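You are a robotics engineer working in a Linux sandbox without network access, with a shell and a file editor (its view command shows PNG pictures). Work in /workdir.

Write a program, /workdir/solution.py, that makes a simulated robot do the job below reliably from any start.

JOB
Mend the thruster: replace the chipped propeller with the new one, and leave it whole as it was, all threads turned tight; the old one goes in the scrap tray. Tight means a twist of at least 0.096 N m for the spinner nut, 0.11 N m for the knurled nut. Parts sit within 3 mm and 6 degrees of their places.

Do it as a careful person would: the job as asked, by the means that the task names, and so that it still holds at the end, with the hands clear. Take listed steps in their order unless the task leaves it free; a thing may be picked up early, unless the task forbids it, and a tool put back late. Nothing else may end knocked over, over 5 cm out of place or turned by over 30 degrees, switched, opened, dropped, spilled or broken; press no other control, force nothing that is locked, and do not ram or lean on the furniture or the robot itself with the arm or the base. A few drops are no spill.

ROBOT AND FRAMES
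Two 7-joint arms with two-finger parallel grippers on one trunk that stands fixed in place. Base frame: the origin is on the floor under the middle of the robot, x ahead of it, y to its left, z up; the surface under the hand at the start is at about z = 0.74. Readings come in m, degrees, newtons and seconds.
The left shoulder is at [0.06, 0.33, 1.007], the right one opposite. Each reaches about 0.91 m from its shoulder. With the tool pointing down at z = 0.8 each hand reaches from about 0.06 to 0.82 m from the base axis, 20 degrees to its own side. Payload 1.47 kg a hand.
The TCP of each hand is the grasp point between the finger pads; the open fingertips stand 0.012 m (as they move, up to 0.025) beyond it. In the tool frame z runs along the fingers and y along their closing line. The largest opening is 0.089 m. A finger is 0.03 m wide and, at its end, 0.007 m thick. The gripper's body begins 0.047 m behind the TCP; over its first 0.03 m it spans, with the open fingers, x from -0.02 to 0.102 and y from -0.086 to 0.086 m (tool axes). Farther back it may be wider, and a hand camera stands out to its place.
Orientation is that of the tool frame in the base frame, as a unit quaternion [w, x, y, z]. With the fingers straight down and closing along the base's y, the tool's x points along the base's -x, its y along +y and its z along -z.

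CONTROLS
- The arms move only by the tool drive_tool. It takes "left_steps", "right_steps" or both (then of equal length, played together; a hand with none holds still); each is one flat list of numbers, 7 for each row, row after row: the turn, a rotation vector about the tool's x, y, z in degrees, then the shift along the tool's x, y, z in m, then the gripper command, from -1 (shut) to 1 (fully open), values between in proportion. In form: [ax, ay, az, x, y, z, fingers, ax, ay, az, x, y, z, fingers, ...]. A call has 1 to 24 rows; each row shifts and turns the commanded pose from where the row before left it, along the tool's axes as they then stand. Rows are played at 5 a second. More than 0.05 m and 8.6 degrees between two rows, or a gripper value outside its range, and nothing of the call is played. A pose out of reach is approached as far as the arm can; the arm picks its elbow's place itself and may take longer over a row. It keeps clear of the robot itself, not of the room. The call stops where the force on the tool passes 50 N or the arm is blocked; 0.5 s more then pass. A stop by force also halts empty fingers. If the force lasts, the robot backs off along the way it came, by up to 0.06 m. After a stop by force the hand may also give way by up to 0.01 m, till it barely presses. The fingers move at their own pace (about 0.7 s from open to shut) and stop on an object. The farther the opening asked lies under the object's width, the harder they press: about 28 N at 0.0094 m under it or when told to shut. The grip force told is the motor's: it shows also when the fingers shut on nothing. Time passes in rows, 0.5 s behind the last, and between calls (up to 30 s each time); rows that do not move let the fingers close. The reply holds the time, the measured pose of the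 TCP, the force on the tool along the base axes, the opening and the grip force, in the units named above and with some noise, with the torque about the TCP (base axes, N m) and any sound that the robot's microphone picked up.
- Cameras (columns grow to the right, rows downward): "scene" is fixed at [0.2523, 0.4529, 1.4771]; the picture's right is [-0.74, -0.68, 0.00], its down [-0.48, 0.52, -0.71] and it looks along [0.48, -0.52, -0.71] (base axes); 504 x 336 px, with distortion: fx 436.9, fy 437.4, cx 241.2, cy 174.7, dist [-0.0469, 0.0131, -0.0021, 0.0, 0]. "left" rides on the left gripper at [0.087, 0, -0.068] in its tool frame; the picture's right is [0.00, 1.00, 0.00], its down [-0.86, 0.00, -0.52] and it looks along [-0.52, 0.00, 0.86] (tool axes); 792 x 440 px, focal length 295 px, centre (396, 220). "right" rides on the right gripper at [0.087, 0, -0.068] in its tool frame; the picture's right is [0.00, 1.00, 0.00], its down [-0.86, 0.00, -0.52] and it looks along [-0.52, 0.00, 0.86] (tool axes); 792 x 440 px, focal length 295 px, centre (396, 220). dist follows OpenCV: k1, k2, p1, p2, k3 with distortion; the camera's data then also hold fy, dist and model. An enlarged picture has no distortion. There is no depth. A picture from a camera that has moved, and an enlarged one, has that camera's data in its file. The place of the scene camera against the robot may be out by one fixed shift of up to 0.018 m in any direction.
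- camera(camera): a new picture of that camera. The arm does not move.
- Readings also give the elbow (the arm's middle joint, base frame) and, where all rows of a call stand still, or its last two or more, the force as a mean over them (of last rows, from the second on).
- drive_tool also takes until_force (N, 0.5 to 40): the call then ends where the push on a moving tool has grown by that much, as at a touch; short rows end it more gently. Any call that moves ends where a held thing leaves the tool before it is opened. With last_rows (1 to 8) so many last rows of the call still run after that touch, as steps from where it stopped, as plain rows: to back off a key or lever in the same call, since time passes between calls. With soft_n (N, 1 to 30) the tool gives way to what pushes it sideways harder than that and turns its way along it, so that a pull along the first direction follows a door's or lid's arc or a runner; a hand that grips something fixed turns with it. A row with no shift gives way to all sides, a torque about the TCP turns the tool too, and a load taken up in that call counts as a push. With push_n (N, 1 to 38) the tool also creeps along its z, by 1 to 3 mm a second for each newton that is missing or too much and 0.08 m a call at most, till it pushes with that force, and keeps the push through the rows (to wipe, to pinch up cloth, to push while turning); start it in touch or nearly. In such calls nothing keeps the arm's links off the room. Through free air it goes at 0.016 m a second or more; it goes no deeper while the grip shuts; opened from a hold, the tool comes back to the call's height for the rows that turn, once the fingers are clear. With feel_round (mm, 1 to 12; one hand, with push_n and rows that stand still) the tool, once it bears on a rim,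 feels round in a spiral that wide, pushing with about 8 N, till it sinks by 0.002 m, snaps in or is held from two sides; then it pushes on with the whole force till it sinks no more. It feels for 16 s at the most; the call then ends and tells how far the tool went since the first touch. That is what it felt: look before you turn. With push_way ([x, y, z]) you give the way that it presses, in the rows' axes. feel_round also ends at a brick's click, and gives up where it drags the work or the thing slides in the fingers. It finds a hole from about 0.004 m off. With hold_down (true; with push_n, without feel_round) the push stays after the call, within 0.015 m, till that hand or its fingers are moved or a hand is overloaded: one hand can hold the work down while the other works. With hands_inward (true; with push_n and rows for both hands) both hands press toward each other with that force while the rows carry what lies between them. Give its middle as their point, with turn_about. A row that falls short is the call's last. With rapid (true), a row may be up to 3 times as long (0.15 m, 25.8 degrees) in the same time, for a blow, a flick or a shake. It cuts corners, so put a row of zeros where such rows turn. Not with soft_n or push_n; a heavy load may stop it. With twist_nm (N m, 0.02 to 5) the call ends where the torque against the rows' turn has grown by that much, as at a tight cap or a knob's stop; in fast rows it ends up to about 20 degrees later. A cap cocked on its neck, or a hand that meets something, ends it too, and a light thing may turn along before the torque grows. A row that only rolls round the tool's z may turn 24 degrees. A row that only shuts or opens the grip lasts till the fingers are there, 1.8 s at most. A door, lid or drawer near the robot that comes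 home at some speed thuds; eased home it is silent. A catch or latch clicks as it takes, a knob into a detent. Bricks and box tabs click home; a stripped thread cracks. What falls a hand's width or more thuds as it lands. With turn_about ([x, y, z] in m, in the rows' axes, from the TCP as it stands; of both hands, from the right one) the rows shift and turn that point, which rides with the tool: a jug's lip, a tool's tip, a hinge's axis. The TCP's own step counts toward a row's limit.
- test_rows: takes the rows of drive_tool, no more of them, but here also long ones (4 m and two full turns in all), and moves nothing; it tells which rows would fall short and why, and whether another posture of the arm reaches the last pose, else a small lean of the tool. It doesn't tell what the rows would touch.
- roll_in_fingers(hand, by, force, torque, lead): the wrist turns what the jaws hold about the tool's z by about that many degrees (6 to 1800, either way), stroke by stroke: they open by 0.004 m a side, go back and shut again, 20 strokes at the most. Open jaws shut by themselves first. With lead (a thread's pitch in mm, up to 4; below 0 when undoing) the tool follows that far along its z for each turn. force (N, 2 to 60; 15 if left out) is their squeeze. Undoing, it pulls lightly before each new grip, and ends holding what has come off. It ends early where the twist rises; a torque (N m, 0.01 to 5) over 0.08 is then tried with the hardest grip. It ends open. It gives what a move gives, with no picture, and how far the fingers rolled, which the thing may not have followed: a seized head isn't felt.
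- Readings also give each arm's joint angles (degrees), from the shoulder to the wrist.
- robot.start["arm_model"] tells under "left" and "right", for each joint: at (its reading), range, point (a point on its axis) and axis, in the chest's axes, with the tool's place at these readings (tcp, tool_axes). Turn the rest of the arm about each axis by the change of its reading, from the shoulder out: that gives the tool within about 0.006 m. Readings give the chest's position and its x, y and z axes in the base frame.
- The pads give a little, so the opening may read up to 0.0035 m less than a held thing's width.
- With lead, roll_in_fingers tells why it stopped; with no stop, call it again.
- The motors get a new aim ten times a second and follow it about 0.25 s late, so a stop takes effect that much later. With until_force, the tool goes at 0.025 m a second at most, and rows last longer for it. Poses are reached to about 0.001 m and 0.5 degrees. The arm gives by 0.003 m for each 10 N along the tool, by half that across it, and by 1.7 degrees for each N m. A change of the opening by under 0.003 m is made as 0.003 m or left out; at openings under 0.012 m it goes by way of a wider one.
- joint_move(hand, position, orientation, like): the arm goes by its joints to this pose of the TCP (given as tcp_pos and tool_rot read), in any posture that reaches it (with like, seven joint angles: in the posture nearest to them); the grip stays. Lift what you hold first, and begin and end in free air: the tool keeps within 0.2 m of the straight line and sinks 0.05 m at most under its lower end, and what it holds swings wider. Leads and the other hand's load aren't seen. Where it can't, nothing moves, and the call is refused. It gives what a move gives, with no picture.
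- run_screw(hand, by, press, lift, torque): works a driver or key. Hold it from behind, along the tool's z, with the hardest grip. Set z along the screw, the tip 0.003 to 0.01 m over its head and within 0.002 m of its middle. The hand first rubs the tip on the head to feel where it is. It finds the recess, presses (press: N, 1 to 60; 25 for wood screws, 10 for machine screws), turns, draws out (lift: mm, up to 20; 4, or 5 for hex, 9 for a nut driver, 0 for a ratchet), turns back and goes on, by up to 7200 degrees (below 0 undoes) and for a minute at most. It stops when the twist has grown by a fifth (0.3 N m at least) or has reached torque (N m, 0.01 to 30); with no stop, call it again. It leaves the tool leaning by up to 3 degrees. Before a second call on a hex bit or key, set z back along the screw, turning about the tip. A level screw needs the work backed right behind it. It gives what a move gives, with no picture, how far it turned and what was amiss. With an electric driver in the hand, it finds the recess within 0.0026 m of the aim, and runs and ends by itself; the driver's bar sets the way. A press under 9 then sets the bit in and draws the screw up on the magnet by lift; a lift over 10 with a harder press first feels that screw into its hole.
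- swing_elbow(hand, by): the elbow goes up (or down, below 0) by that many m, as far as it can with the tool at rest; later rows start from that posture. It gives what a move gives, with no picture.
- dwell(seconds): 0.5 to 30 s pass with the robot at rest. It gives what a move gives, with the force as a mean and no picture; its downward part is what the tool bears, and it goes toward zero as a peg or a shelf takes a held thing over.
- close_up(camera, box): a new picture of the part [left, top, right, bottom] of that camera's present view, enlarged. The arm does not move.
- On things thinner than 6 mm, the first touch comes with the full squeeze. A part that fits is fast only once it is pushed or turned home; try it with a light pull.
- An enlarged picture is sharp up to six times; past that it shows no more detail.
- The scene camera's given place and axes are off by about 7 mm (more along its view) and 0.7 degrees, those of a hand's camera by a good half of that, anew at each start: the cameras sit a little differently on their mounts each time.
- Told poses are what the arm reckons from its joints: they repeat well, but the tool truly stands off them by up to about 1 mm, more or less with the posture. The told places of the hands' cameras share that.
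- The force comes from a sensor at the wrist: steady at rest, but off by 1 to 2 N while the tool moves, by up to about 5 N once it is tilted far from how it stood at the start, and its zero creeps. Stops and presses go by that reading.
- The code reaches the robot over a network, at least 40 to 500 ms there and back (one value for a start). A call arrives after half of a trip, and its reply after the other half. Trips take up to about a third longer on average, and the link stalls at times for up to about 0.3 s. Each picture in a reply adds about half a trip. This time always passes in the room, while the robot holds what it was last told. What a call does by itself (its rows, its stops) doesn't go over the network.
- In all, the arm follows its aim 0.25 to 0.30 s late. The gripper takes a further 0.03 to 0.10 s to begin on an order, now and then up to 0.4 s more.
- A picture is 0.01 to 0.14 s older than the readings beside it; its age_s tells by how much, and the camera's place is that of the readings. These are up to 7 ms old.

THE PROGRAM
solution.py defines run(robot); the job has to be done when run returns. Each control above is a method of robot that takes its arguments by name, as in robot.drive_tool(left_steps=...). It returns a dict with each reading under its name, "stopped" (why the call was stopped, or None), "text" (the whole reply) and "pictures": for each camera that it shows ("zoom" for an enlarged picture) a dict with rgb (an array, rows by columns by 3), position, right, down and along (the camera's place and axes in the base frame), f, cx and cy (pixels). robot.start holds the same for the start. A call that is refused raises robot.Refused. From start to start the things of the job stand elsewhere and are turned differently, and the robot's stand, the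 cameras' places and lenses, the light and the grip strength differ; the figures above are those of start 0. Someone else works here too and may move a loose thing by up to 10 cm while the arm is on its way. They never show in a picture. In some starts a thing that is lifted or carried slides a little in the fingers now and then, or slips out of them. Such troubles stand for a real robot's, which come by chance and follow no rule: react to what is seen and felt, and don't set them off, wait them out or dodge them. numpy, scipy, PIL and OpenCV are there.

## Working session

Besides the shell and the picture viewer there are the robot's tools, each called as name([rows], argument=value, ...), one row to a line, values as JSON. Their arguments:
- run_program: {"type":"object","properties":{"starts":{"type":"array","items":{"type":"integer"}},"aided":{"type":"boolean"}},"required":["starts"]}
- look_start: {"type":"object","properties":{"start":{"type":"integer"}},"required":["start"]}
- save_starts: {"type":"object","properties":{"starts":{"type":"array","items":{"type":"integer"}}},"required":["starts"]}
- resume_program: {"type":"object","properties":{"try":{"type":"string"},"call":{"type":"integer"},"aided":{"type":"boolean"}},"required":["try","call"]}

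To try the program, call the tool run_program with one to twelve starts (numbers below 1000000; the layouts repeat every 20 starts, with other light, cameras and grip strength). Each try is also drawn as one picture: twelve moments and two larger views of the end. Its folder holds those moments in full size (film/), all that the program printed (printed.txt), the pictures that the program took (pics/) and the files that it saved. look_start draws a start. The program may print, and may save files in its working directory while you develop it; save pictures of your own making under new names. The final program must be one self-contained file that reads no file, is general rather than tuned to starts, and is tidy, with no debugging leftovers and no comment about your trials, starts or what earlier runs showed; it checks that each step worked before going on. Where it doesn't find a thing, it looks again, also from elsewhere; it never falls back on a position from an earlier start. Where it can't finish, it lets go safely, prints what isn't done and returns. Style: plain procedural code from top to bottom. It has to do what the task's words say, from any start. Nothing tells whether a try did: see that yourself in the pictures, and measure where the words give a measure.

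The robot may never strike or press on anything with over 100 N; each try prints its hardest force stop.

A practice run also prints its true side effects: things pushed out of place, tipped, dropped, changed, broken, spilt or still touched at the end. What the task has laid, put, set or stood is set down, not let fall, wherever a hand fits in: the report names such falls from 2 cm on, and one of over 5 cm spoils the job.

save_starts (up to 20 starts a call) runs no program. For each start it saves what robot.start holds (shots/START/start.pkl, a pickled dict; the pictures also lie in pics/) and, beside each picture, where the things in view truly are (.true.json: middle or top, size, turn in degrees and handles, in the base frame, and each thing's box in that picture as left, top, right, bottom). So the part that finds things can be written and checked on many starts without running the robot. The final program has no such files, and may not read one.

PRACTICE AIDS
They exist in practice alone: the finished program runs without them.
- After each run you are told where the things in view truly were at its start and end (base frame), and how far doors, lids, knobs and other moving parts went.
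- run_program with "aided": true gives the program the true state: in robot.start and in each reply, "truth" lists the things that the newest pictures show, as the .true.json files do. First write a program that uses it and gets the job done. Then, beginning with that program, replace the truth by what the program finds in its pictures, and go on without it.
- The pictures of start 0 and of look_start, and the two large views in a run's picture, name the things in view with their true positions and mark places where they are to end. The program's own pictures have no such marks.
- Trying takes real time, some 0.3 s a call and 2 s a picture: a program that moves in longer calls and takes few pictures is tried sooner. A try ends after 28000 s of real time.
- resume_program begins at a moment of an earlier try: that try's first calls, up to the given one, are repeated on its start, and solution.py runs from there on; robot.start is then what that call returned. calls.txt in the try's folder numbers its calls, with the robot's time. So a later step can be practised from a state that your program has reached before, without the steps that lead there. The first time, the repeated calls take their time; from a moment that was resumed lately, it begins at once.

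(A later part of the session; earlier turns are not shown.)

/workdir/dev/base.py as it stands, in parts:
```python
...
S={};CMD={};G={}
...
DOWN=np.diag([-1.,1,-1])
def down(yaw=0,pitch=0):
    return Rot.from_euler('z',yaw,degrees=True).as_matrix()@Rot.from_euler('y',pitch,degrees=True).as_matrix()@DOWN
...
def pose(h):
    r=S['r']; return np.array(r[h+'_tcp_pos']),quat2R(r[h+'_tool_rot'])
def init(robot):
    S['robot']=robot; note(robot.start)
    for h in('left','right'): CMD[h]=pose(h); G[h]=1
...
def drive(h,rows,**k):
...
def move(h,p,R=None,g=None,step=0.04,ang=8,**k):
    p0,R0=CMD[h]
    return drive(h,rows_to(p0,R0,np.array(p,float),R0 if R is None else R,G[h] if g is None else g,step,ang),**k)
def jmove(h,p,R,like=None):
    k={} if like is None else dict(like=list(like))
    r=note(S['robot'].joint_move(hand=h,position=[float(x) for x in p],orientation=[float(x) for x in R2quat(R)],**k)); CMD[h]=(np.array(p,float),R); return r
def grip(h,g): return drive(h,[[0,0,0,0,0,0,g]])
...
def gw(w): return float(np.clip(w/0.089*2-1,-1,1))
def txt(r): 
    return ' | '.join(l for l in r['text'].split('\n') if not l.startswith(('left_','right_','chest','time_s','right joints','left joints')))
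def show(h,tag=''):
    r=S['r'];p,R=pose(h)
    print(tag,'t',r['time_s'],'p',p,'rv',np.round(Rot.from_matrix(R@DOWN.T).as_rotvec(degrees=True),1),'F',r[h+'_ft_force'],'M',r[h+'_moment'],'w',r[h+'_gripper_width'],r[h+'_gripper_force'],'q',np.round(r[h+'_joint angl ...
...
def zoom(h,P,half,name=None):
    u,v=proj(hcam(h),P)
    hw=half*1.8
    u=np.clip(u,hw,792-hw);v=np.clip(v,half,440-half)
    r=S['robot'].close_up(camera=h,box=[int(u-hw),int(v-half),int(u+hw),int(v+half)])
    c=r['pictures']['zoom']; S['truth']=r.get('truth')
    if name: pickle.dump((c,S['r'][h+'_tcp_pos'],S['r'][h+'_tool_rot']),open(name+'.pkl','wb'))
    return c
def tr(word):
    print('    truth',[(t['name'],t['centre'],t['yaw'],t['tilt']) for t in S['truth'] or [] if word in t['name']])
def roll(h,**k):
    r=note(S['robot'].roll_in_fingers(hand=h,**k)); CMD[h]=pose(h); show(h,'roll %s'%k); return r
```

View /tmp/m.png

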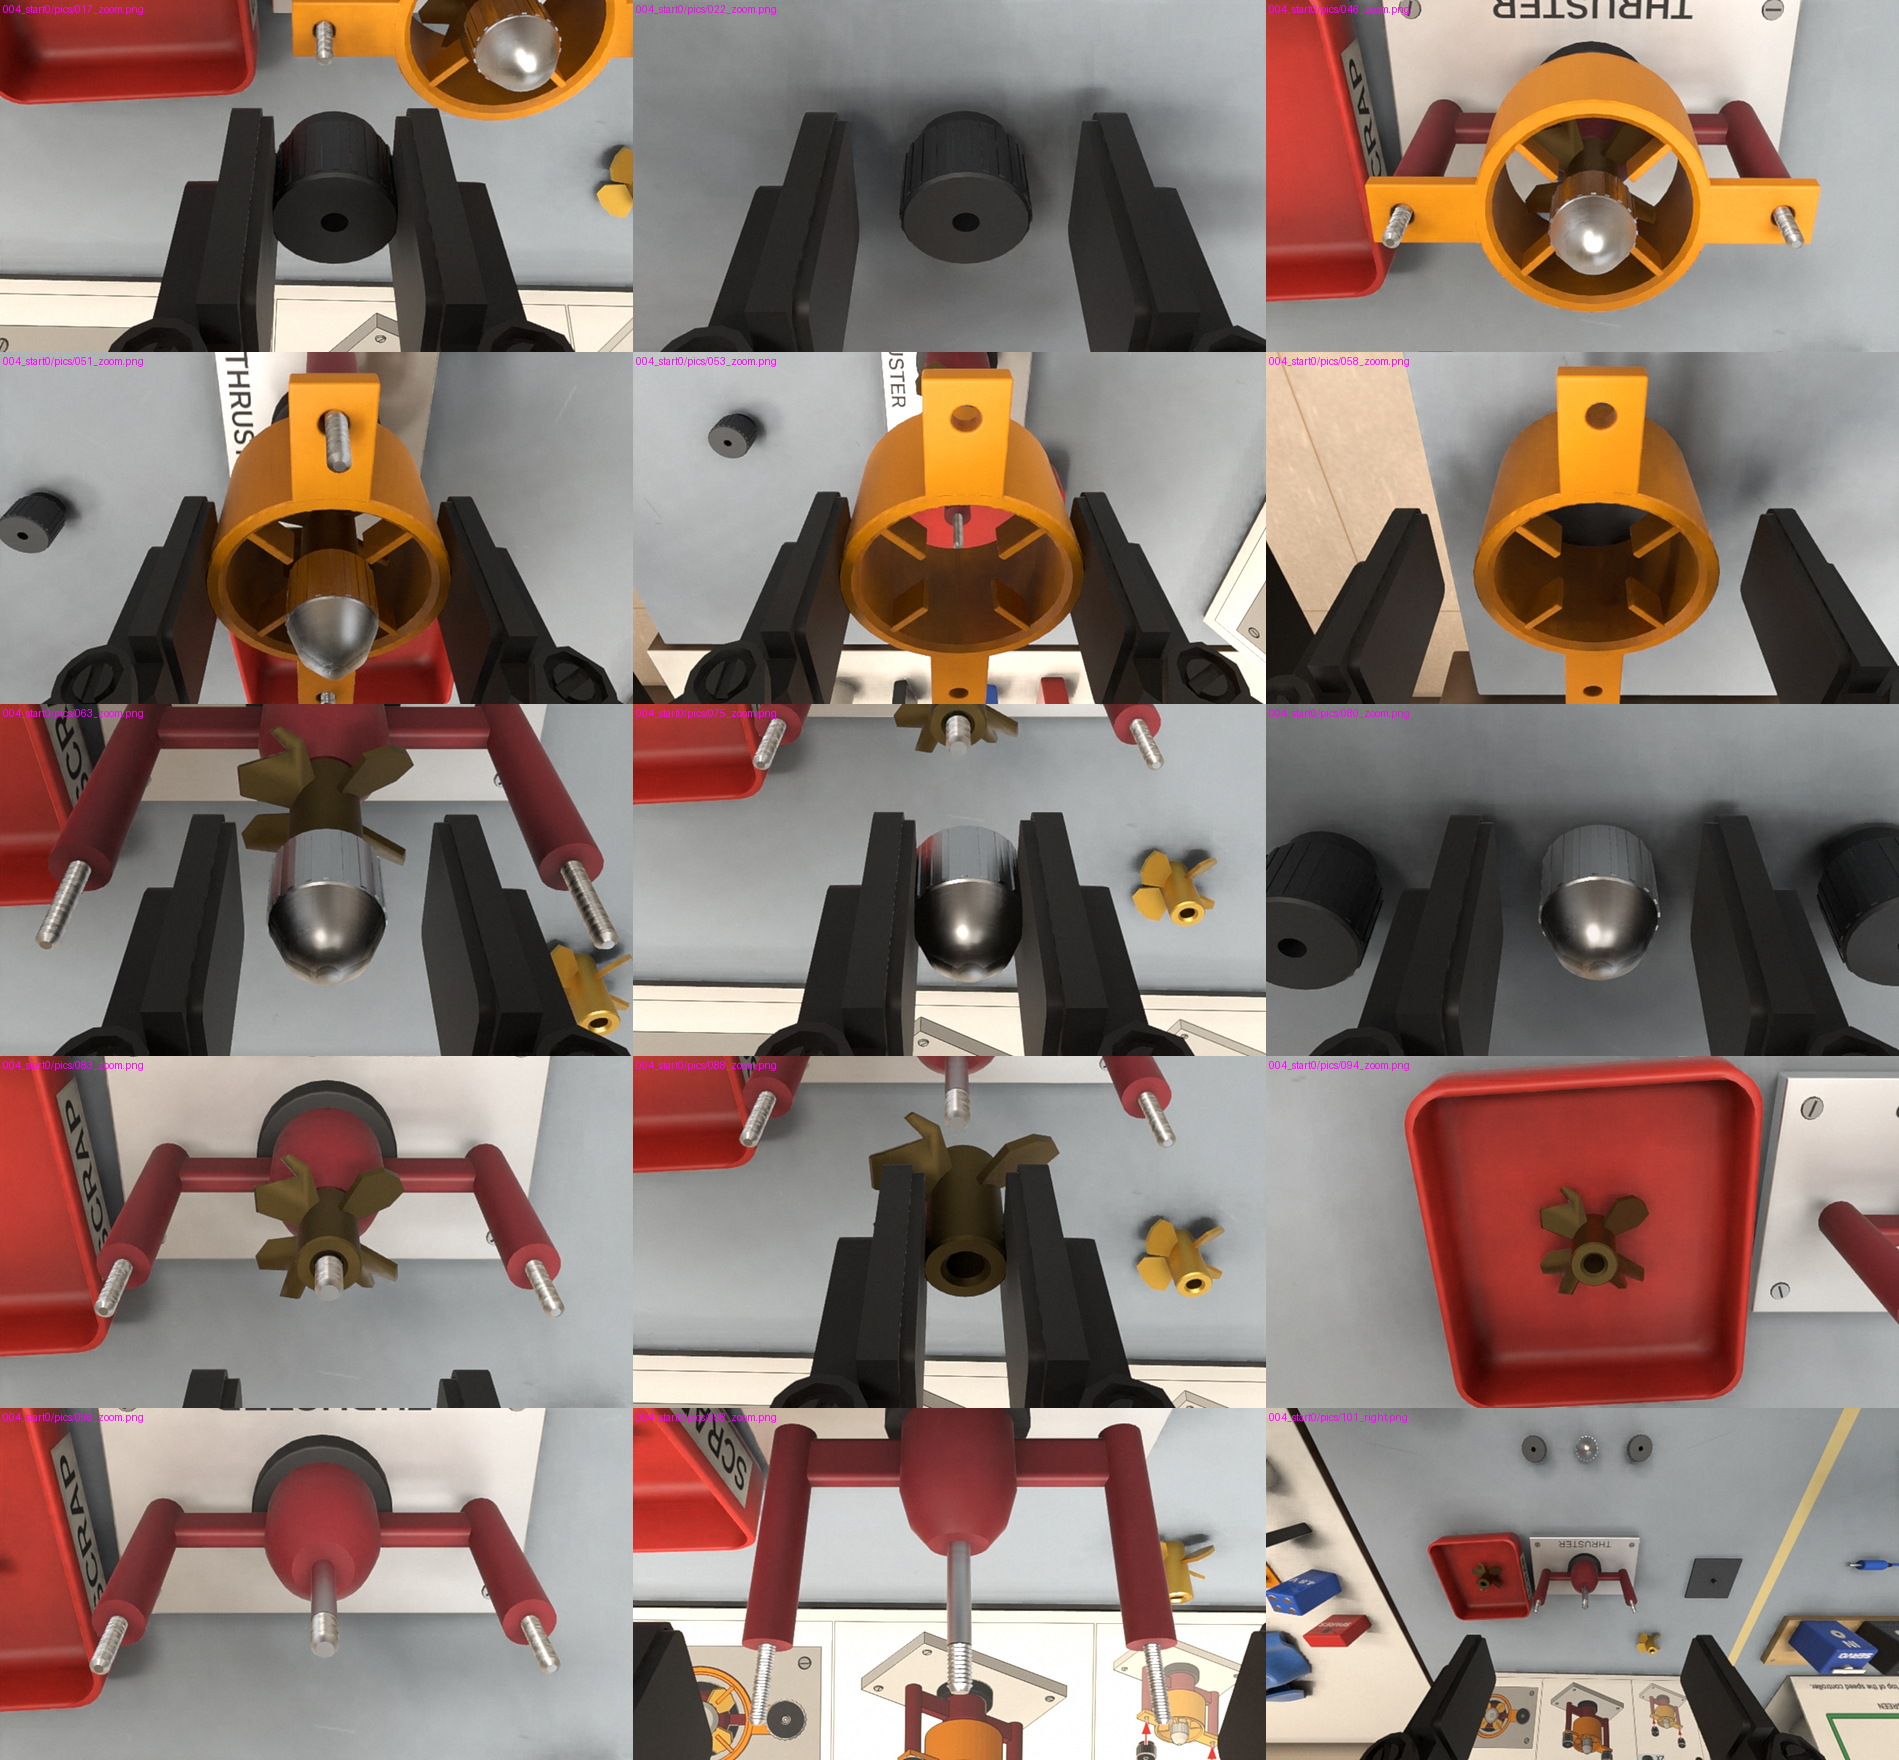

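```bash
cd /workdir; tail -3 runs/004_start0/calls.txt; cat dev/base.py > solution.py; cat >> solution.py <<'E'
def run(robot):
    init(robot)
    C=np.array([0.535,0.03,0.8]); N=np.array([0.664,0.131,0.753])
    def at(x,y,z): return np.array([C[0]+x,C[1]+y,z])
    jmove('right',[0.35,-0.3,1.0],down(),[35.5, -41.4, -25.0, 126.1, -16.2, 92.4, -164.5]); show('right')
    h='left'
    jmove(h,[N[0],N[1],0.9],down()); show(h)
    move(h,[N[0],N[1],0.80],down(),gw(0.035));move(h,[N[0],N[1],0.78],step=0.01);grip(h,-1); show(h); zoom(h,pose(h)[0]+[0,0,-0.02],80); tr('new')
    move(h,[N[0],N[1],0.89],step=0.02); move(h,at(0,0,0.89));move(h,at(0,0,0.875),step=0.01); show(h); zoom(h,pose(h)[0]+[0,0,-0.03],80); tr('new')
    move(h,at(0,0,0.83),step=0.002,until_force=4); show(h); zoom(h,pose(h)[0]+[0,0,-0.03],80); tr('new')
    grip(h,gw(0.03)); move(h,at(0,0,0.9)); zoom(h,C,80); tr('new')
    move(h,[0.35,0.35,1.0])
    h='right'
    q0=[44,27,-5,95,2,59,-140]
    jmove(h,at(0,0,0.9),down(),q0)
    def put(src,zg,dy,nm,lead,tq):
        move(h,[src[0],src[1],0.9],down(),gw(0.036));move(h,[src[0],src[1],0.79]);move(h,[src[0],src[1],zg],step=0.01); grip(h,-1); show(h,'got')
        move(h,[src[0],src[1],0.9],step=0.02); jmove(h,at(0,dy,0.9),down(),q0); zoom(h,pose(h)[0]+[0,0,-0.03],80); tr(nm)
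        move(h,at(0,dy,0.88),step=0.01)
        move(h,at(0,dy,0.84),step=0.002,until_force=4); show(h,'on'); zoom(h,pose(h)[0]+[0,0,-0.03],80); tr(nm)
        for i in range(4):
            r=roll(h,by=1800,lead=lead,force=30,torque=tq); zoom(h,pose(h)[0]+[0,0,-0.03],80); tr(nm)
            if 'stopped' in txt(r): break
        G[h]=gw(0.036)
        move(h,[*pose(h)[0][:2],0.9])
        jmove(h,at(0,dy,0.9),down(),q0)
    put([0.405,0.031],0.7665,0,'spinner',1.0,0.14)
    p=[0.335,-0.12]
    move(h,[*p,0.9],down(-90),gw(0.08));move(h,[*p,0.8]);move(h,[*p,0.7805],step=0.01);grip(h,-1)
    move(h,[*p,0.9],step=0.02);move(h,at(0,0,0.9));zoom(h,pose(h)[0]+[0,0,-0.03],120); tr('nozzle')
    move(h,at(0,0,0.82),step=0.003,until_force=4); show(h,'on');zoom(h,pose(h)[0]+[0,0,-0.03],120); tr('nozzle')
    grip(h,gw(0.08)); move(h,at(0,0,0.9))
    put([0.406,-0.019],0.7705,-0.046,'knurled',0.8,0.16)
E
```

```text
86 633.8 s close_up
87 636.2 s drive_tool
88 636.3 s camera
```

resume_program(try="004_start0", call=87, aided=true)

```text
start 0: the program ran to its end; ended at 1021 s after 64 calls; force stops 0; side effects: none; picture: runs/005_start0/film.png
truly, at the start (base frame, m): new propeller middle [0.664, 0.131, 0.753], turned -85.0 degrees; propeller nozzle middle [0.535, 0.03, 0.808], turned -90.0 degrees; spinner nut middle [0.535, 0.03, 0.834], turned -90.0 degrees; knurled nut middle [0.535, 0.076, 0.836], turned -90.0 degrees; knurled nut middle [0.535, -0.016, 0.836], turned -90.0 degrees; chipped propeller middle [0.535, 0.03, 0.809], turned -90.0 degrees; scrap top [0.547, -0.093, 0.744], turned -176.0 degrees; shaft oiler middle [0.355, -0.312, 0.781], turned -97.0 degrees; scrap tray middle [0.547, -0.093, 0.755], turned -176.0 degrees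; grease pot middle [0.423, -0.313, 0.763], turned -83.0 degrees; cell tester middle [0.491, -0.313, 0.772], turned -76.0 degrees; green plug middle [0.411, 0.381, 0.746], turned -179.0 degrees; receiver battery middle [0.559, -0.313, 0.768], turned -104.0 degrees; blue plug middle [0.531, 0.391, 0.746], turned -179.0 degrees
truly, at the end (base frame, m): new propeller middle [0.535, 0.03, 0.809], turned -85.0 degrees; propeller nozzle middle [0.536, 0.031, 0.808], turned -90.0 degrees; spinner nut middle [0.535, 0.03, 0.834], turned -62.0 degrees; knurled nut middle [0.404, 0.082, 0.749], turned -91.0 degrees; knurled nut middle [0.535, -0.016, 0.836], turned -124.0 degrees; chipped propeller middle [0.547, -0.092, 0.757], turned -90.0 degrees; scrap top [0.547, -0.093, 0.744], turned -176.0 degrees; scrap tray middle [0.547, -0.093, 0.755], turned -176.0 degrees; green plug middle [0.411, 0.381, 0.746], turned -179.0 degrees; yellow plug middle [0.351, 0.448, 0.747], turned -179.0 degrees; leaflet middle [0.839, 0.009, 0.873], turned -92.0 degrees; blue plug middle [0.531, 0.391, 0.746], turned -179.0 degrees; receiver battery middle [0.559, -0.313, 0.768], turned -104.0 degrees; cell tester middle [0.491, -0.313, 0.772], turned -76.0 degrees; red plug middle [0.469, 0.538, 0.747], turned -1.0 degrees; spares case middle [0.627, -0.312, 0.763], turned -90.0 degrees
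7] F [-0.1, 0.0, -0.4] M [-0.02, -0.03, -0.02] w 0.0288 0.0 q [39 31 -2 94  1 55 30] fingers rolled: 10.0 | strokes: 2 | stopped: the twist at the wrist rose to the torque asked for
    truth [('spinner nut', [0.535, 0.03, 0.834], -62.0, 0)]
    truth [('propeller nozzle', [0.535, 0.031, 0.878], -90.0, 0)]
on t 848.4 p [0.5358 0.0302 0.8301] rv [  0.1  -0.1 -89.9] F [0.2, 0.2, 0.3] M [0.03, 0.0, -0.02] w 0.0581 27.7 q [ 41  33  -5  95   3  52 -55] stopped in row 24 (right hand): the force on the tool changed by as much as was asked; the commanded pose now lies on the row's line, as far along as the tool got
    truth [('propeller nozzle', [0.536, 0.031, 0.809], -90.0, 0)]
got t 857.4 p [ 0.4068 -0.0192  0.7707] rv [-0.3  0.   0.1] F [0.0, -0.2, -0.1] M [0.01, -0.02, -0.02] w 0.022 27.9 q [  36   19    6  129   -4   32 -135] 
    truth [('knurled nut', [0.404, 0.082, 0.749], -91.0, 0), ('knurled nut', [0.533, -0.016, 0.879], -91.0, 0)]
on t 866.0 p [ 0.5362 -0.0166  0.8615] rv [ 0.  -0.2  0.1] F [2.3, -1.1, 0.5] M [-0.06, -0.05, -0.01] w 0.022 28.1 q [  36   25   -3  101    2   53 -148] stopped in row 11 (right hand): the force on the tool changed by as much as was asked; the commanded pose now lies on the row's line, as far along as the tool got
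    truth [('knurled nut', [0.404, 0.082, 0.749], -91.0, 0), ('knurled nut', [0.535, -0.016, 0.841], -91.0, 0)]
roll {'by': 1800, 'lead': 0.8, 'force': 30, 'torque': 0.16} t 930.2 p [ 0.535  -0.0166  0.8608] rv [-0.2 -0.1 49. ] F [0.2, 0.1, -0.4] M [-0.04, 0.02, -0.01] w 0.0328 0.1 q [ 52  27 -22 101  12  54 157] fingers rolled: 1210.0 | strokes: 7
    truth [('knurled nut', [0.404, 0.082, 0.749], -91.0, 0), ('knurled nut', [0.535, -0.016, 0.838], 138.0, 0)]
roll {'by': 1800, 'lead': 0.8, 'force': 30, 'torque': 0.16} t 990.4 p [ 0.5349 -0.0169  0.8601] rv [ 0.2  0.  49.1] F [-0.1, 0.0, -0.2] M [-0.01, -0.03, -0.02] w 0.0328 0.1 q [ 47  26 -15 102   8  54 159] fingers rolled: 900.0 | strokes: 6
    truth [('knurled nut', [0.404, 0.082, 0.749], -91.0, 0), ('knurled nut', [0.535, -0.016, 0.836], -41.0, 0)]
roll {'by': 1800, 'lead': 0.8, 'force': 30, 'torque': 0.16} t 1013.4 p [ 0.535  -0.0164  0.8602] rv [  0.1  -0.3 124.6] F [-0.1, 0.2, -0.4] M [-0.03, -0.04, -0.02] w 0.0337 0.0 q [ 36  25  -2 102   2  53  88] fingers rolled: 85.0 | strokes: 3 | stopped: the twist at the wrist rose to the torque asked for
    truth [('knurled nut', [0.404, 0.082, 0.749], -91.0, 0), ('knurled nut', [0.535, -0.016, 0.836], -124.0, 0)]
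```

```bash
cd /workdir; D=$(ls -d runs/* | tail -1); echo $D; cat $D/printed.txt; ls $D/pics/*.png | xargs -n1 basename | xargs
```

```text
runs/005_start0
 t 639.0 p [ 0.3501 -0.2996  1.0008] rv [-0.1 -0.2 -0.2] F [-0.1, 0.2, 0.0] M [-0.03, -0.03, -0.01] w 0.0889 0.0 q [  41  -43  -27  143  -19   77 -155] 
 t 642.5 p [0.6635 0.1313 0.8995] rv [-0.2 -0.1  0.1] F [0.0, -0.4, -0.1] M [0.07, 0.0, -0.01] w 0.0889 0.1 q [ -11   44   44   77  -30   71 -146] 
 t 647.2 p [0.6642 0.1309 0.7805] rv [0.  0.2 0.1] F [-0.2, -0.2, -0.1] M [0.04, -0.02, 0.0] w 0.0147 27.6 q [  -9   52   39   82  -35   59 -143] 
    truth [('new propeller', [0.664, 0.131, 0.753], -85.0, 0)]
 t 652.1 p [0.5352 0.0298 0.8745] rv [-0.1  0.   0.1] F [0.0, -0.5, -0.5] M [0.07, 0.01, -0.01] w 0.0147 28.2 q [  -9   32   50  101  -28   60 -129] 
    truth [('new propeller', [0.535, 0.03, 0.848], -85.0, 0)]
 t 657.3 p [0.5352 0.0298 0.8362] rv [-0.1  0.   0. ] F [-0.1, -0.7, 0.1] M [0.08, -0.02, -0.01] w 0.0147 27.7 q [  -8   36   47  103  -31   55 -128] stopped in row 22 (left hand): the force on the tool changed by as much as was asked; the commanded pose now lies on the row's line, as far along as the tool got
    truth [('new propeller', [0.535, 0.03, 0.809], -85.0, 0)]
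    truth [('new propeller', [0.535, 0.03, 0.809], -85.0, 0)]
got t 671.6 p [0.4054 0.0313 0.7664] rv [ 0.1 -0.1  0.1] F [-0.3, 0.1, 0.2] M [-0.01, -0.05, -0.01] w 0.0187 28.0 q [  46   24    0  122    0   34 -134] 
    truth [('spinner nut', [0.534, 0.031, 0.886], -67.0, 0)]
on t 681.0 p [0.5352 0.0297 0.8546] rv [-0.1 -0.3  0.1] F [0.5, 0.2, 0.4] M [-0.07, -0.04, -0.01] w 0.0187 27.5 q [  39   30   -2   94    1   55 -144] stopped in row 14 (right hand): the force on the tool changed by as much as was asked; the commanded pose now lies on the row's line, as far along as the tool got
    truth [('spinner nut', [0.535, 0.03, 0.84], -67.0, 0)]
roll {'by': 1800, 'lead': 1.0, 'force': 30, 'torque': 0.14} t 744.5 p [0.5351 0.0292 0.8524] rv [ 0.  -0.4 49.5] F [0.0, 0.2, -0.1] M [-0.05, -0.01, -0.01] w 0.0288 0.0 q [ 57  33 -24  94  15  56 158] fingers rolled: 1210.0 | strokes: 7
    truth [('spinner nut', [0.535, 0.03, 0.837], 162.0, 0)]
roll {'by': 1800, 'lead': 1.0, 'force': 30, 'torque': 0.14} t 804.0 p [0.5357 0.0298 0.8512] rv [-0.6  0.1 29. ] F [-0.3, 0.2, -0.4] M [-0.05, -0.05, -0.01] w 0.0288 0.0 q [ 63  35 -32  93  21  58 175] fingers rolled: 920.0 | strokes: 6
    truth [('spinner nut', [0.535, 0.03, 0.834], -38.0, 0)]
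roll {'by': 1800, 'lead': 1.0, 'force': 30, 'torque': 0.14} t 824.0 p [0.5356 0.0297 0.8509] rv [  -0.    -0.3 -173.7] F [-0.1, 0.0, -0.4] M [-0.02, -0.03, -0.02] w 0.0288 0.0 q [39 31 -2 94  1 55 30] fingers rolled: 10.0 | strokes: 2 | stopped: the twist at the wrist rose to the torque asked for
    truth [('spinner nut', [0.535, 0.03, 0.834], -62.0, 0)]
    truth [('propeller nozzle', [0.535, 0.031, 0.878], -90.0, 0)]
on t 848.4 p [0.5358 0.0302 0.8301] rv [  0.1  -0.1 -89.9] F [0.2, 0.2, 0.3] M [0.03, 0.0, -0.02] w 0.0581 27.7 q [ 41  33  -5  95   3  52 -55] stopped in row 24 (right hand): the force on the tool changed by as much as was asked; the commanded pose now lies on the row's line, as far along as the tool got
    truth [('propeller nozzle', [0.536, 0.031, 0.809], -90.0, 0)]
got t 857.4 p [ 0.4068 -0.0192  0.7707] rv [-0.3  0.   0.1] F [0.0, -0.2, -0.1] M [0.01, -0.02, -0.02] w 0.022 27.9 q [  36   19    6  129   -4   32 -135] 
    truth [('knurled nut', [0.404, 0.082, 0.749], -91.0, 0), ('knurled nut', [0.533, -0.016, 0.879], -91.0, 0)]
on t 866.0 p [ 0.5362 -0.0166  0.8615] rv [ 0.  -0.2  0.1] F [2.3, -1.1, 0.5] M [-0.06, -0.05, -0.01] w 0.022 28.1 q [  36   25   -3  101    2   53 -148] stopped in row 11 (right hand): the force on the tool changed by as much as was asked; the commanded pose now lies on the row's line, as far along as the tool got
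    truth [('knurled nut', [0.404, 0.082, 0.749], -91.0, 0), ('knurled nut', [0.535, -0.016, 0.841], -91.0, 0)]
roll {'by': 1800, 'lead': 0.8, 'force': 30, 'torque': 0.16} t 930.2 p [ 0.535  -0.0166  0.8608] rv [-0.2 -0.1 49. ] F [0.2, 0.1, -0.4] M [-0.04, 0.02, -0.01] w 0.0328 0.1 q [ 52  27 -22 101  12  54 157] fingers rolled: 1210.0 | strokes: 7
    truth [('knurled nut', [0.404, 0.082, 0.749], -91.0, 0), ('knurled nut', [0.535, -0.016, 0.838], 138.0, 0)]
roll {'by': 1800, 'lead': 0.8, 'force': 30, 'torque': 0.16} t 990.4 p [ 0.5349 -0.0169  0.8601] rv [ 0.2  0.  49.1] F [-0.1, 0.0, -0.2] M [-0.01, -0.03, -0.02] w 0.0328 0.1 q [ 47  26 -15 102   8  54 159] fingers rolled: 900.0 | strokes: 6
    truth [('knurled nut', [0.404, 0.082, 0.749], -91.0, 0), ('knurled nut', [0.535, -0.016, 0.836], -41.0, 0)]
roll {'by': 1800, 'lead': 0.8, 'force': 30, 'torque': 0.16} t 1013.4 p [ 0.535  -0.0164  0.8602] rv [  0.1  -0.3 124.6] F [-0.1, 0.2, -0.4] M [-0.03, -0.04, -0.02] w 0.0337 0.0 q [ 36  25  -2 102   2  53  88] fingers rolled: 85.0 | strokes: 3 | stopped: the twist at the wrist rose to the torque asked for
    truth [('knurled nut', [0.404, 0.082, 0.749], -91.0, 0), ('knurled nut', [0.535, -0.016, 0.836], -124.0, 0)]
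107_zoom.png 111_zoom.png 113_zoom.png 116_zoom.png 126_zoom.png 129_zoom.png 132_zoom.png 135_zoom.png 137_zoom.png 146_zoom.png 149_zoom.png 158_zoom.png 161_zoom.png 164_zoom.png 167_zoom.png 169_zoom.png
```

```bash
cd /workdir; cat dev/base.py > solution.py; cat >> solution.py <<'E'
def run(robot):
    init(robot); t0=time.time()
    T={t['name']:t for t in robot.start['truth']}
    C=np.array(T['propeller nozzle']['centre'])
    r=move('left',[0.35,0.35,1.1],down(),1)
    h='right'
    def at(x,y,z): return np.array([C[0]+x,C[1]+y,z])
    move(h,at(0,0,0.92),down()); q0=S['r'][h+'_joint angles']
    dy=-0.046
    move(h,at(0,dy,0.90),down(0),gw(0.036));move(h,at(0,dy,0.8555),step=0.02); grip(h,-1); show(h)
    def yaw(): return round(float(Rot.from_matrix(pose(h)[1]@DOWN.T).as_rotvec(degrees=True)[2]),1)
    def seq(d,n):
        out=[]
        for i in range(n):
            r=drive(h,[[0,0,d,0,0,0,-1]]); out.append((yaw(),r[h+'_moment'][2]))
            if txt(r): print(txt(r))
        print(out); zoom(h,pose(h)[0]+[0,0,-0.02],80); tr('knurled')
    seq(-3,12); seq(3,16)
    grip(h,gw(0.034)); move(h,at(0,dy,0.8555),down(-270),ang=23); show(h)
    z=0.8555
    for k in range(6):
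        grip(h,-1)
        n=14
        drive(h,[[0,0,-330/n,0,0,-0.0008*330/360/n,-1]]*n); show(h,'out')
        grip(h,gw(0.034))
        drive(h,[[0,0,330/n,0,0,0,gw(0.034)]]*n)
    zoom(h,pose(h)[0]+[0,0,-0.02],80); tr('knurled'); print(time.time()-t0)
    drive(h,[[0,0,-330/n,0,0,0,gw(0.034)]]*n)
    for k in range(7):
        grip(h,-1)
        r=drive(h,[[0,0,330/n,0,0,0.0008*330/360/n,-1]]*n,twist_nm=0.06); show(h,'in')
        if r['stopped']: break
        grip(h,gw(0.034))
        drive(h,[[0,0,-330/n,0,0,0,gw(0.034)]]*n)
    zoom(h,pose(h)[0]+[0,0,-0.02],80); tr('knurled')
    grip(h,gw(0.034)); 
    jmove(h,at(0,dy,0.89),down(40),q0); move(h,at(0,dy,0.8555),step=0.02);grip(h,-1)
    seq(4,30)
    grip(h,gw(0.034)); move(h,at(0,dy,0.9))
E
```

```text
(no output)
```

run_program(starts=[1,10,4], aided=true)

```text
start 1: the program ran to its end; ended at 179 s after 119 calls; force stops 2, the hardest at 59 N; side effects: none; picture: runs/006_start1/film.png
truly, at the start (base frame, m): new propeller middle [0.479, -0.013, 0.753], turned 108.0 degrees; propeller nozzle middle [0.535, -0.12, 0.808], turned -90.0 degrees; spinner nut middle [0.535, -0.12, 0.834], turned -90.0 degrees; knurled nut middle [0.535, -0.074, 0.836], turned -90.0 degrees; knurled nut middle [0.535, -0.166, 0.836], turned -90.0 degrees; chipped propeller middle [0.535, -0.12, 0.809], turned -90.0 degrees; scrap top [0.555, -0.29, 0.744], turned -90.0 degrees; green plug middle [0.411, 0.231, 0.746], turned -179.0 degrees; yellow plug middle [0.351, 0.298, 0.747], turned -179.0 degrees; blue plug middle [0.531, 0.241, 0.746], turned -179.0 degrees; shaft oiler middle [0.355, -0.462, 0.781], turned -97.0 degrees; scrap tray middle [0.555, -0.29, 0.755], turned -90.0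 degrees; grease pot middle [0.423, -0.462, 0.763], turned -83.0 degrees; cell tester middle [0.491, -0.462, 0.772], turned -76.0 degrees; receiver battery middle [0.559, -0.462, 0.768], turned -104.0 degrees; red plug middle [0.469, 0.388, 0.747], turned -1.0 degrees
truly, at the end (base frame, m): new propeller middle [0.479, -0.013, 0.753], turned 108.0 degrees; propeller nozzle middle [0.535, -0.12, 0.808], turned -90.0 degrees; spinner nut middle [0.535, -0.12, 0.834], turned -90.0 degrees; knurled nut middle [0.535, -0.074, 0.836], turned -90.0 degrees; knurled nut middle [0.535, -0.166, 0.837], turned 49.0 degrees; chipped propeller middle [0.535, -0.12, 0.809], turned -90.0 degrees; scrap top [0.555, -0.29, 0.744], turned -90.0 degrees; scrap tray middle [0.555, -0.29, 0.755], turned -90.0 degrees; leaflet middle [0.752, -0.078, 0.873], turned -82.0 degrees; receiver battery middle [0.559, -0.462, 0.768], turned -104.0 degrees; cell tester middle [0.491, -0.462, 0.772], turned -76.0 degrees; spares case middle [0.627, -0.462, 0.763], turned -90.0 degrees; grease pot middle [0.423, -0.462, 0.763], turned -83.0 degrees; yellow plug middle [0.351, 0.298, 0.747], turned -179.0 degrees; shaft oiler middle [0.355, -0.462, 0.781], turned -97.0 degrees; red plug middle [0.469, 0.388, 0.747], turned -1.0 degrees
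7  93 153] 
in t 122.8 p [ 0.535  -0.1659  0.8592] rv [-0.1  0.3 91.2] F [-1.2, -0.8, 3.9] M [0.05, 0.09, -0.02] w 0.0218 28.3 q [-48  79  98 112 -77  94 154] 
in t 132.4 p [ 0.5351 -0.166   0.8573] rv [ 0.1  0.  91.5] F [-0.6, 0.6, 0.3] M [-0.02, 0.02, -0.02] w 0.0218 28.3 q [-49  80  98 112 -77  94 153] 
in t 141.6 p [ 0.5353 -0.1663  0.8556] rv [ -0.1  -0.3 121.8] F [0.0, 1.2, 0.2] M [-0.12, 0.01, -0.06] w 0.0204 28.1 q [-48  82  99 112 -79  95 123] stopped in row 14 (right hand): the torque grew by the amount asked; the commanded pose is now the measured one
    truth [('knurled nut', [0.535, -0.074, 0.836], -90.0, 0), ('knurled nut', [0.535, -0.166, 0.836], -82.0, 0)]
stops so far: 1, the hardest at 59 N
stops so far: 1, the hardest at 59 N
stops so far: 1, the hardest at 59 N
stops so far: 1, the hardest at 59 N
stops so far: 1, the hardest at 59 N
stops so far: 1, the hardest at 59 N
stops so far: 1, the hardest at 59 N
stops so far: 1, the hardest at 59 N
stops so far: 1, the hardest at 59 N
stops so far: 1, the hardest at 59 N
stops so far: 2, the hardest at 59 N | stopped in row 1 (right hand): the force on the tool passed its limit at 52 N (the readings are from after the stop); the commanded pose is now the measured one
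stops so far: 2, the hardest at 59 N
stops so far: 2, the hardest at 59 N
stops so far: 2, the hardest at 59 N
stops so far: 2, the hardest at 59 N
stops so far: 2, the hardest at 59 N
stops so far: 2, the hardest at 59 N
stops so far: 2, the hardest at 59 N
stops so far: 2, the hardest at 59 N
stops so far: 2, the hardest at 59 N
stops so far: 2, the hardest at 59 N
stops so far: 2, the hardest at 59 N
stops so far: 2, the hardest at 59 N
stops so far: 2, the hardest at 59 N
stops so far: 2, the hardest at 59 N
stops so far: 2, the hardest at 59 N
stops so far: 2, the hardest at 59 N
stops so far: 2, the hardest at 59 N
stops so far: 2, the hardest at 59 N
stops so far: 2, the hardest at 59 N
[(140.0, 1.1), (136.3, 1.26), (132.8, 1.43), (129.5, 1.87), (125.5, 1.65), (121.0, 1.62), (117.1, 1.65), (113.9, 1.97), (110.1, 2.01), (106.9, 2.41), (105.0, 1.01), (99.4, 0.01), (95.2, 0.02), (91.2, 0.03), (87.4, 0.03), (83.5, 0.06), (79.3, 0.04), (75.3, 0.02), (71.0, -0.01), (67.3, 0.03), (63.4, 0.04), (59.5, 0.02), (55.3, 0.02), (51.1, 0.01), (47.3, 0.0), (43.2, 0.0), (39.0, -0.01), (35.0, -0.02), (30.9, -0.01), (27.0, 0.03)]
    truth [('knurled nut', [0.535, -0.074, 0.836], -90.0, 0), ('knurled nut', [0.535, -0.166, 0.837], 51.0, 0)]

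start 10: the program ran to its end; ended at 180 s after 119 calls; force stops 0; side effects: none; picture: runs/006_start10/film.png
truly, at the start (base frame, m): new propeller middle [0.519, 0.064, 0.753], turned -71.0 degrees; propeller nozzle middle [0.585, -0.02, 0.808], turned -90.0 degrees; spinner nut middle [0.585, -0.02, 0.834], turned -90.0 degrees; knurled nut middle [0.585, 0.026, 0.836], turned -90.0 degrees; knurled nut middle [0.585, -0.066, 0.836], turned -90.0 degrees; chipped propeller middle [0.585, -0.02, 0.809], turned -90.0 degrees; scrap top [0.649, -0.142, 0.744], turned 16.0 degrees; green plug middle [0.461, 0.331, 0.746], turned -179.0 degrees; shaft oiler middle [0.405, -0.362, 0.781], turned -97.0 degrees; grease pot middle [0.473, -0.362, 0.763], turned -83.0 degrees; yellow plug middle [0.401, 0.398, 0.747], turned -179.0 degrees; blue plug middle [0.581, 0.341, 0.746], turned -179.0 degrees; cell tester middle [0.541, -0.362, 0.772], turned -76.0 degrees; receiver battery middle [0.609, -0.362, 0.768], turned -104.0 degrees; scrap tray middle [0.649, -0.142, 0.755], turned 16.0 degrees; red plug middle [0.519, 0.488, 0.747], turned -1.0 degrees
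truly, at the end (base frame, m): new propeller middle [0.519, 0.064, 0.753], turned -71.0 degrees; propeller nozzle middle [0.585, -0.02, 0.808], turned -90.0 degrees; spinner nut middle [0.585, -0.02, 0.834], turned -90.0 degrees; knurled nut middle [0.585, 0.026, 0.836], turned -90.0 degrees; knurled nut middle [0.585, -0.066, 0.836], turned -136.0 degrees; chipped propeller middle [0.585, -0.02, 0.809], turned -90.0 degrees; scrap top [0.649, -0.142, 0.744], turned 16.0 degrees; scrap tray middle [0.649, -0.142, 0.755], turned 16.0 degrees; leaflet middle [0.891, -0.011, 0.873], turned -93.0 degrees; receiver battery middle [0.609, -0.362, 0.768], turned -104.0 degrees; cell tester middle [0.541, -0.362, 0.772], turned -76.0 degrees; spares case middle [0.677, -0.362, 0.763], turned -90.0 degrees; grease pot middle [0.473, -0.362, 0.763], turned -83.0 degrees; yellow plug middle [0.401, 0.398, 0.747], turned -179.0 degrees; shaft oiler middle [0.405, -0.362, 0.781], turned -97.0 degrees; green plug middle [0.461, 0.331, 0.746], turned -179.0 degrees
n: row 1 (row 1: joint 7 at its end (1 is at the shoulder); short by 0.0 m and 24.0 degrees)
out t 48.2 p [ 0.5852 -0.0661  0.8561] rv [ 0.1  0.2 61.1] F [-0.5, 0.4, -2.0] M [-0.01, 0.0, -0.01] w 0.0203 27.7 q [ -25   87  101   90  -87  101 -175] 
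out t 58.0 p [ 0.5849 -0.0666  0.8576] rv [ 0.2  0.  61.2] F [0.2, 0.7, -3.3] M [0.05, 0.03, -0.01] w 0.0216 28.0 q [ -26   87  102   91  -87  101 -176] 
out t 68.8 p [ 0.5852 -0.0663  0.8587] rv [ 0.2 -0.1 61.2] F [-0.2, 0.7, -3.5] M [-0.06, -0.14, -0.01] w 0.0216 27.9 q [ -26   87  102   91  -87  102 -176] 
out t 79.6 p [ 0.585  -0.0664  0.8607] rv [ 0.1  0.2 61.2] F [0.2, 0.8, -3.9] M [-0.07, -0.02, 0.01] w 0.0203 28.2 q [ -25   87  102   90  -87  102 -176] 
out t 89.4 p [ 0.5848 -0.0664  0.8623] rv [ 0.1  0.  61.1] F [0.4, -0.3, -0.7] M [-0.02, 0.01, 0.0] w 0.0216 28.1 q [ -25   88  103   90  -87  103 -175] 
    truth [('knurled nut', [0.585, 0.026, 0.836], -90.0, 0), ('knurled nut', [0.585, -0.066, 0.839], 98.0, 0)]
76.53652882575989
in t 102.7 p [ 0.5851 -0.0661  0.8622] rv [ 0.1  0.1 90.9] F [0.5, 0.4, 1.6] M [-0.03, 0.05, 0.01] w 0.0216 28.0 q [-26  82  97  90 -82  97 154] 
in t 113.1 p [ 0.5848 -0.0662  0.8613] rv [ 0.   0.1 91. ] F [0.3, 0.4, 2.1] M [-0.06, -0.06, 0.01] w 0.0203 28.1 q [-26  82  97  90 -82  98 154] 
in t 122.9 p [ 0.5847 -0.0659  0.8589] rv [-0.1  0.1 91. ] F [0.5, 1.0, -0.8] M [-0.05, -0.09, 0.0] w 0.0216 28.3 q [-26  83  98  91 -82  98 154] 
in t 131.9 p [ 0.585  -0.0664  0.8582] rv [-0.1  0.1 90.8] F [1.0, 0.4, 1.9] M [-0.02, 0.04, 0.01] w 0.0216 27.7 q [-26  83  98  91 -83  98 155] 
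in t 141.0 p [ 0.5848 -0.0664  0.8571] rv [  0.3   0.  118.4] F [0.1, 0.3, -0.1] M [0.01, 0.04, -0.03] w 0.0203 27.4 q [-26  83  98  91 -83  98 127] stopped in row 14 (right hand): the torque grew by the amount asked; the commanded pose is now the measured one
    truth [('knurled nut', [0.585, 0.026, 0.836], -90.0, 0), ('knurled nut', [0.585, -0.066, 0.836], -85.0, 0)]
[(36.0, 0.04), (32.0, -0.04), (28.0, 0.05), (24.0, 0.05), (20.3, 0.11), (16.2, 0.15), (12.3, 0.13), (8.5, 0.16), (4.4, 0.23), (0.6, 0.23), (-3.4, 0.31), (-7.3, 0.29), (-11.3, 0.3), (-15.2, 0.3), (-19.1, 0.34), (-23.3, 0.46), (-27.3, 0.39), (-31.2, 0.3), (-35.5, 0.3), (-39.6, 0.24), (-43.5, 0.23), (-47.6, 0.19), (-52.0, 0.1), (-56.1, 0.1), (-60.1, 0.03), (-63.9, -0.1), (-67.6, 0.24), (-71.2, 0.36), (-75.3, 0.33), (-79.1, 0.33)]
    truth [('knurled nut', [0.585, 0.026, 0.836], -90.0, 0), ('knurled nut', [0.585, -0.066, 0.836], -136.0, 0)]

start 4: the program ran to its end; ended at 170 s after 119 calls; force stops 0; side effects: none; picture: runs/006_start4/film.png
truly, at the start (base frame, m): new propeller middle [0.412, 0.028, 0.753], turned 11.0 degrees; propeller nozzle middle [0.485, 0.08, 0.808], turned -90.0 degrees; spinner nut middle [0.485, 0.08, 0.834], turned -90.0 degrees; knurled nut middle [0.485, 0.126, 0.836], turned -90.0 degrees; knurled nut middle [0.485, 0.034, 0.836], turned -90.0 degrees; chipped propeller middle [0.485, 0.08, 0.809], turned -90.0 degrees; scrap top [0.505, -0.09, 0.744], turned -90.0 degrees; shaft oiler middle [0.305, -0.262, 0.781], turned -97.0 degrees; grease pot middle [0.373, -0.263, 0.763], turned -83.0 degrees; cell tester middle [0.441, -0.263, 0.772], turned -76.0 degrees; receiver battery middle [0.509, -0.263, 0.768], turned -104.0 degrees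; scrap tray middle [0.505, -0.09, 0.755], turned -90.0 degrees; green plug middle [0.361, 0.431, 0.746], turned -179.0 degrees; blue plug middle [0.481, 0.441, 0.746], turned -179.0 degrees; spares case middle [0.577, -0.262, 0.763], turned -90.0 degrees
truly, at the end (base frame, m): new propeller middle [0.412, 0.028, 0.753], turned 11.0 degrees; propeller nozzle middle [0.485, 0.08, 0.808], turned -90.0 degrees; spinner nut middle [0.485, 0.08, 0.834], turned -90.0 degrees; knurled nut middle [0.485, 0.126, 0.836], turned -90.0 degrees; knurled nut middle [0.485, 0.034, 0.836], turned -134.0 degrees; chipped propeller middle [0.485, 0.08, 0.809], turned -90.0 degrees; scrap top [0.505, -0.09, 0.744], turned -90.0 degrees; scrap tray middle [0.505, -0.09, 0.755], turned -90.0 degrees; leaflet middle [0.785, 0.089, 0.873], turned -95.0 degrees; receiver battery middle [0.509, -0.263, 0.768], turned -104.0 degrees; cell tester middle [0.441, -0.263, 0.772], turned -76.0 degrees; spares case middle [0.577, -0.262, 0.763], turned -90.0 degrees; grease pot middle [0.373, -0.263, 0.763], turned -83.0 degrees; green plug middle [0.361, 0.431, 0.746], turned -179.0 degrees; shaft oiler middle [0.305, -0.262, 0.781], turned -97.0 degrees; yellow plug middle [0.301, 0.498, 0.747], turned -179.0 degrees
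s far as the arm can: row 1 (row 1: joint 7 at its end (1 is at the shoulder); short by 0.0 m and 24.0 degrees)
out t 45.3 p [0.4857 0.034  0.8565] rv [ 0.  -0.2 78.1] F [3.0, 2.2, -2.0] M [0.0, -0.05, 0.0] w 0.0208 28.1 q [ -15   92  106   98  -90  106 -176] 
out t 54.5 p [0.4858 0.0339 0.8576] rv [-0.1 -0.1 77.7] F [3.6, 2.2, 0.1] M [-0.01, -0.01, -0.02] w 0.0216 28.0 q [ -15   92  106   98  -90  106 -175] 
out t 63.7 p [0.4857 0.0341 0.859 ] rv [ 0.1 -0.4 78.4] F [3.0, 2.9, -0.9] M [-0.13, 0.03, -0.01] w 0.022 28.6 q [ -15   92  106   98  -90  106 -176] 
out t 72.6 p [0.4855 0.0342 0.8607] rv [ 0.  -0.2 78.3] F [2.1, 1.8, -0.3] M [-0.1, -0.06, -0.01] w 0.0204 27.9 q [ -15   92  106   98  -90  106 -176] 
out t 81.4 p [0.4856 0.0339 0.8624] rv [ 0.  -0.1 78.4] F [2.6, 2.0, 0.0] M [0.04, -0.07, -0.01] w 0.0216 27.8 q [ -15   92  106   98  -90  106 -176] 
    truth [('knurled nut', [0.485, 0.126, 0.836], -90.0, 0), ('knurled nut', [0.485, 0.034, 0.84], 111.0, 0)]
68.18167972564697
in t 93.7 p [0.4859 0.0338 0.8625] rv [ -0.4   0.  108. ] F [1.5, -1.8, 2.7] M [-0.14, 0.03, 0.02] w 0.0216 28.1 q [-15  91 106  98 -89 106 155] 
in t 103.6 p [0.4856 0.0338 0.8602] rv [ -0.3  -0.1 108. ] F [3.7, 1.1, -0.3] M [-0.07, 0.05, 0.01] w 0.0204 28.0 q [-15  92 106  98 -90 106 155] 
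in t 113.6 p [0.4856 0.0336 0.859 ] rv [ -0.3   0.  107.6] F [0.6, -2.4, 2.3] M [-0.06, -0.02, 0.02] w 0.022 27.8 q [-15  92 106  98 -90 106 155] 
in t 123.0 p [0.4859 0.0335 0.8579] rv [  0.   -0.3 107.8] F [3.1, 0.6, 1.2] M [-0.1, -0.17, -0.01] w 0.0216 27.7 q [-15  92 106  98 -90 106 155] 
in t 131.9 p [0.4862 0.0336 0.8561] rv [ -0.3  -0.1 122.8] F [-0.1, -0.3, 0.1] M [0.1, -0.16, -0.01] w 0.0204 28.0 q [-16  92 105  98 -90 105 140] stopped in row 14 (right hand): the torque grew by the amount asked; the commanded pose is now the measured one
    truth [('knurled nut', [0.485, 0.126, 0.836], -90.0, 0), ('knurled nut', [0.485, 0.034, 0.836], -81.0, 0)]
[(36.2, 0.07), (32.3, 0.17), (28.4, 0.11), (24.2, 0.08), (19.9, 0.03), (16.3, 0.07), (12.4, 0.15), (8.3, 0.18), (4.2, 0.23), (0.3, 0.26), (-3.6, 0.29), (-7.5, 0.33), (-11.4, 0.31), (-15.1, 0.39), (-19.1, 0.45), (-23.2, 0.41), (-27.5, 0.31), (-31.6, 0.29), (-35.6, 0.24), (-39.6, 0.12), (-43.3, 0.17), (-47.9, 0.02), (-52.0, 0.07), (-55.9, 0.05), (-59.7, 0.02), (-63.6, 0.19), (-67.3, 0.33), (-71.4, 0.32), (-75.5, 0.34), (-79.4, 0.28)]
    truth [('knurled nut', [0.485, 0.126, 0.836], -90.0, 0), ('knurled nut', [0.485, 0.034, 0.836], -134.0, 0)]
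```

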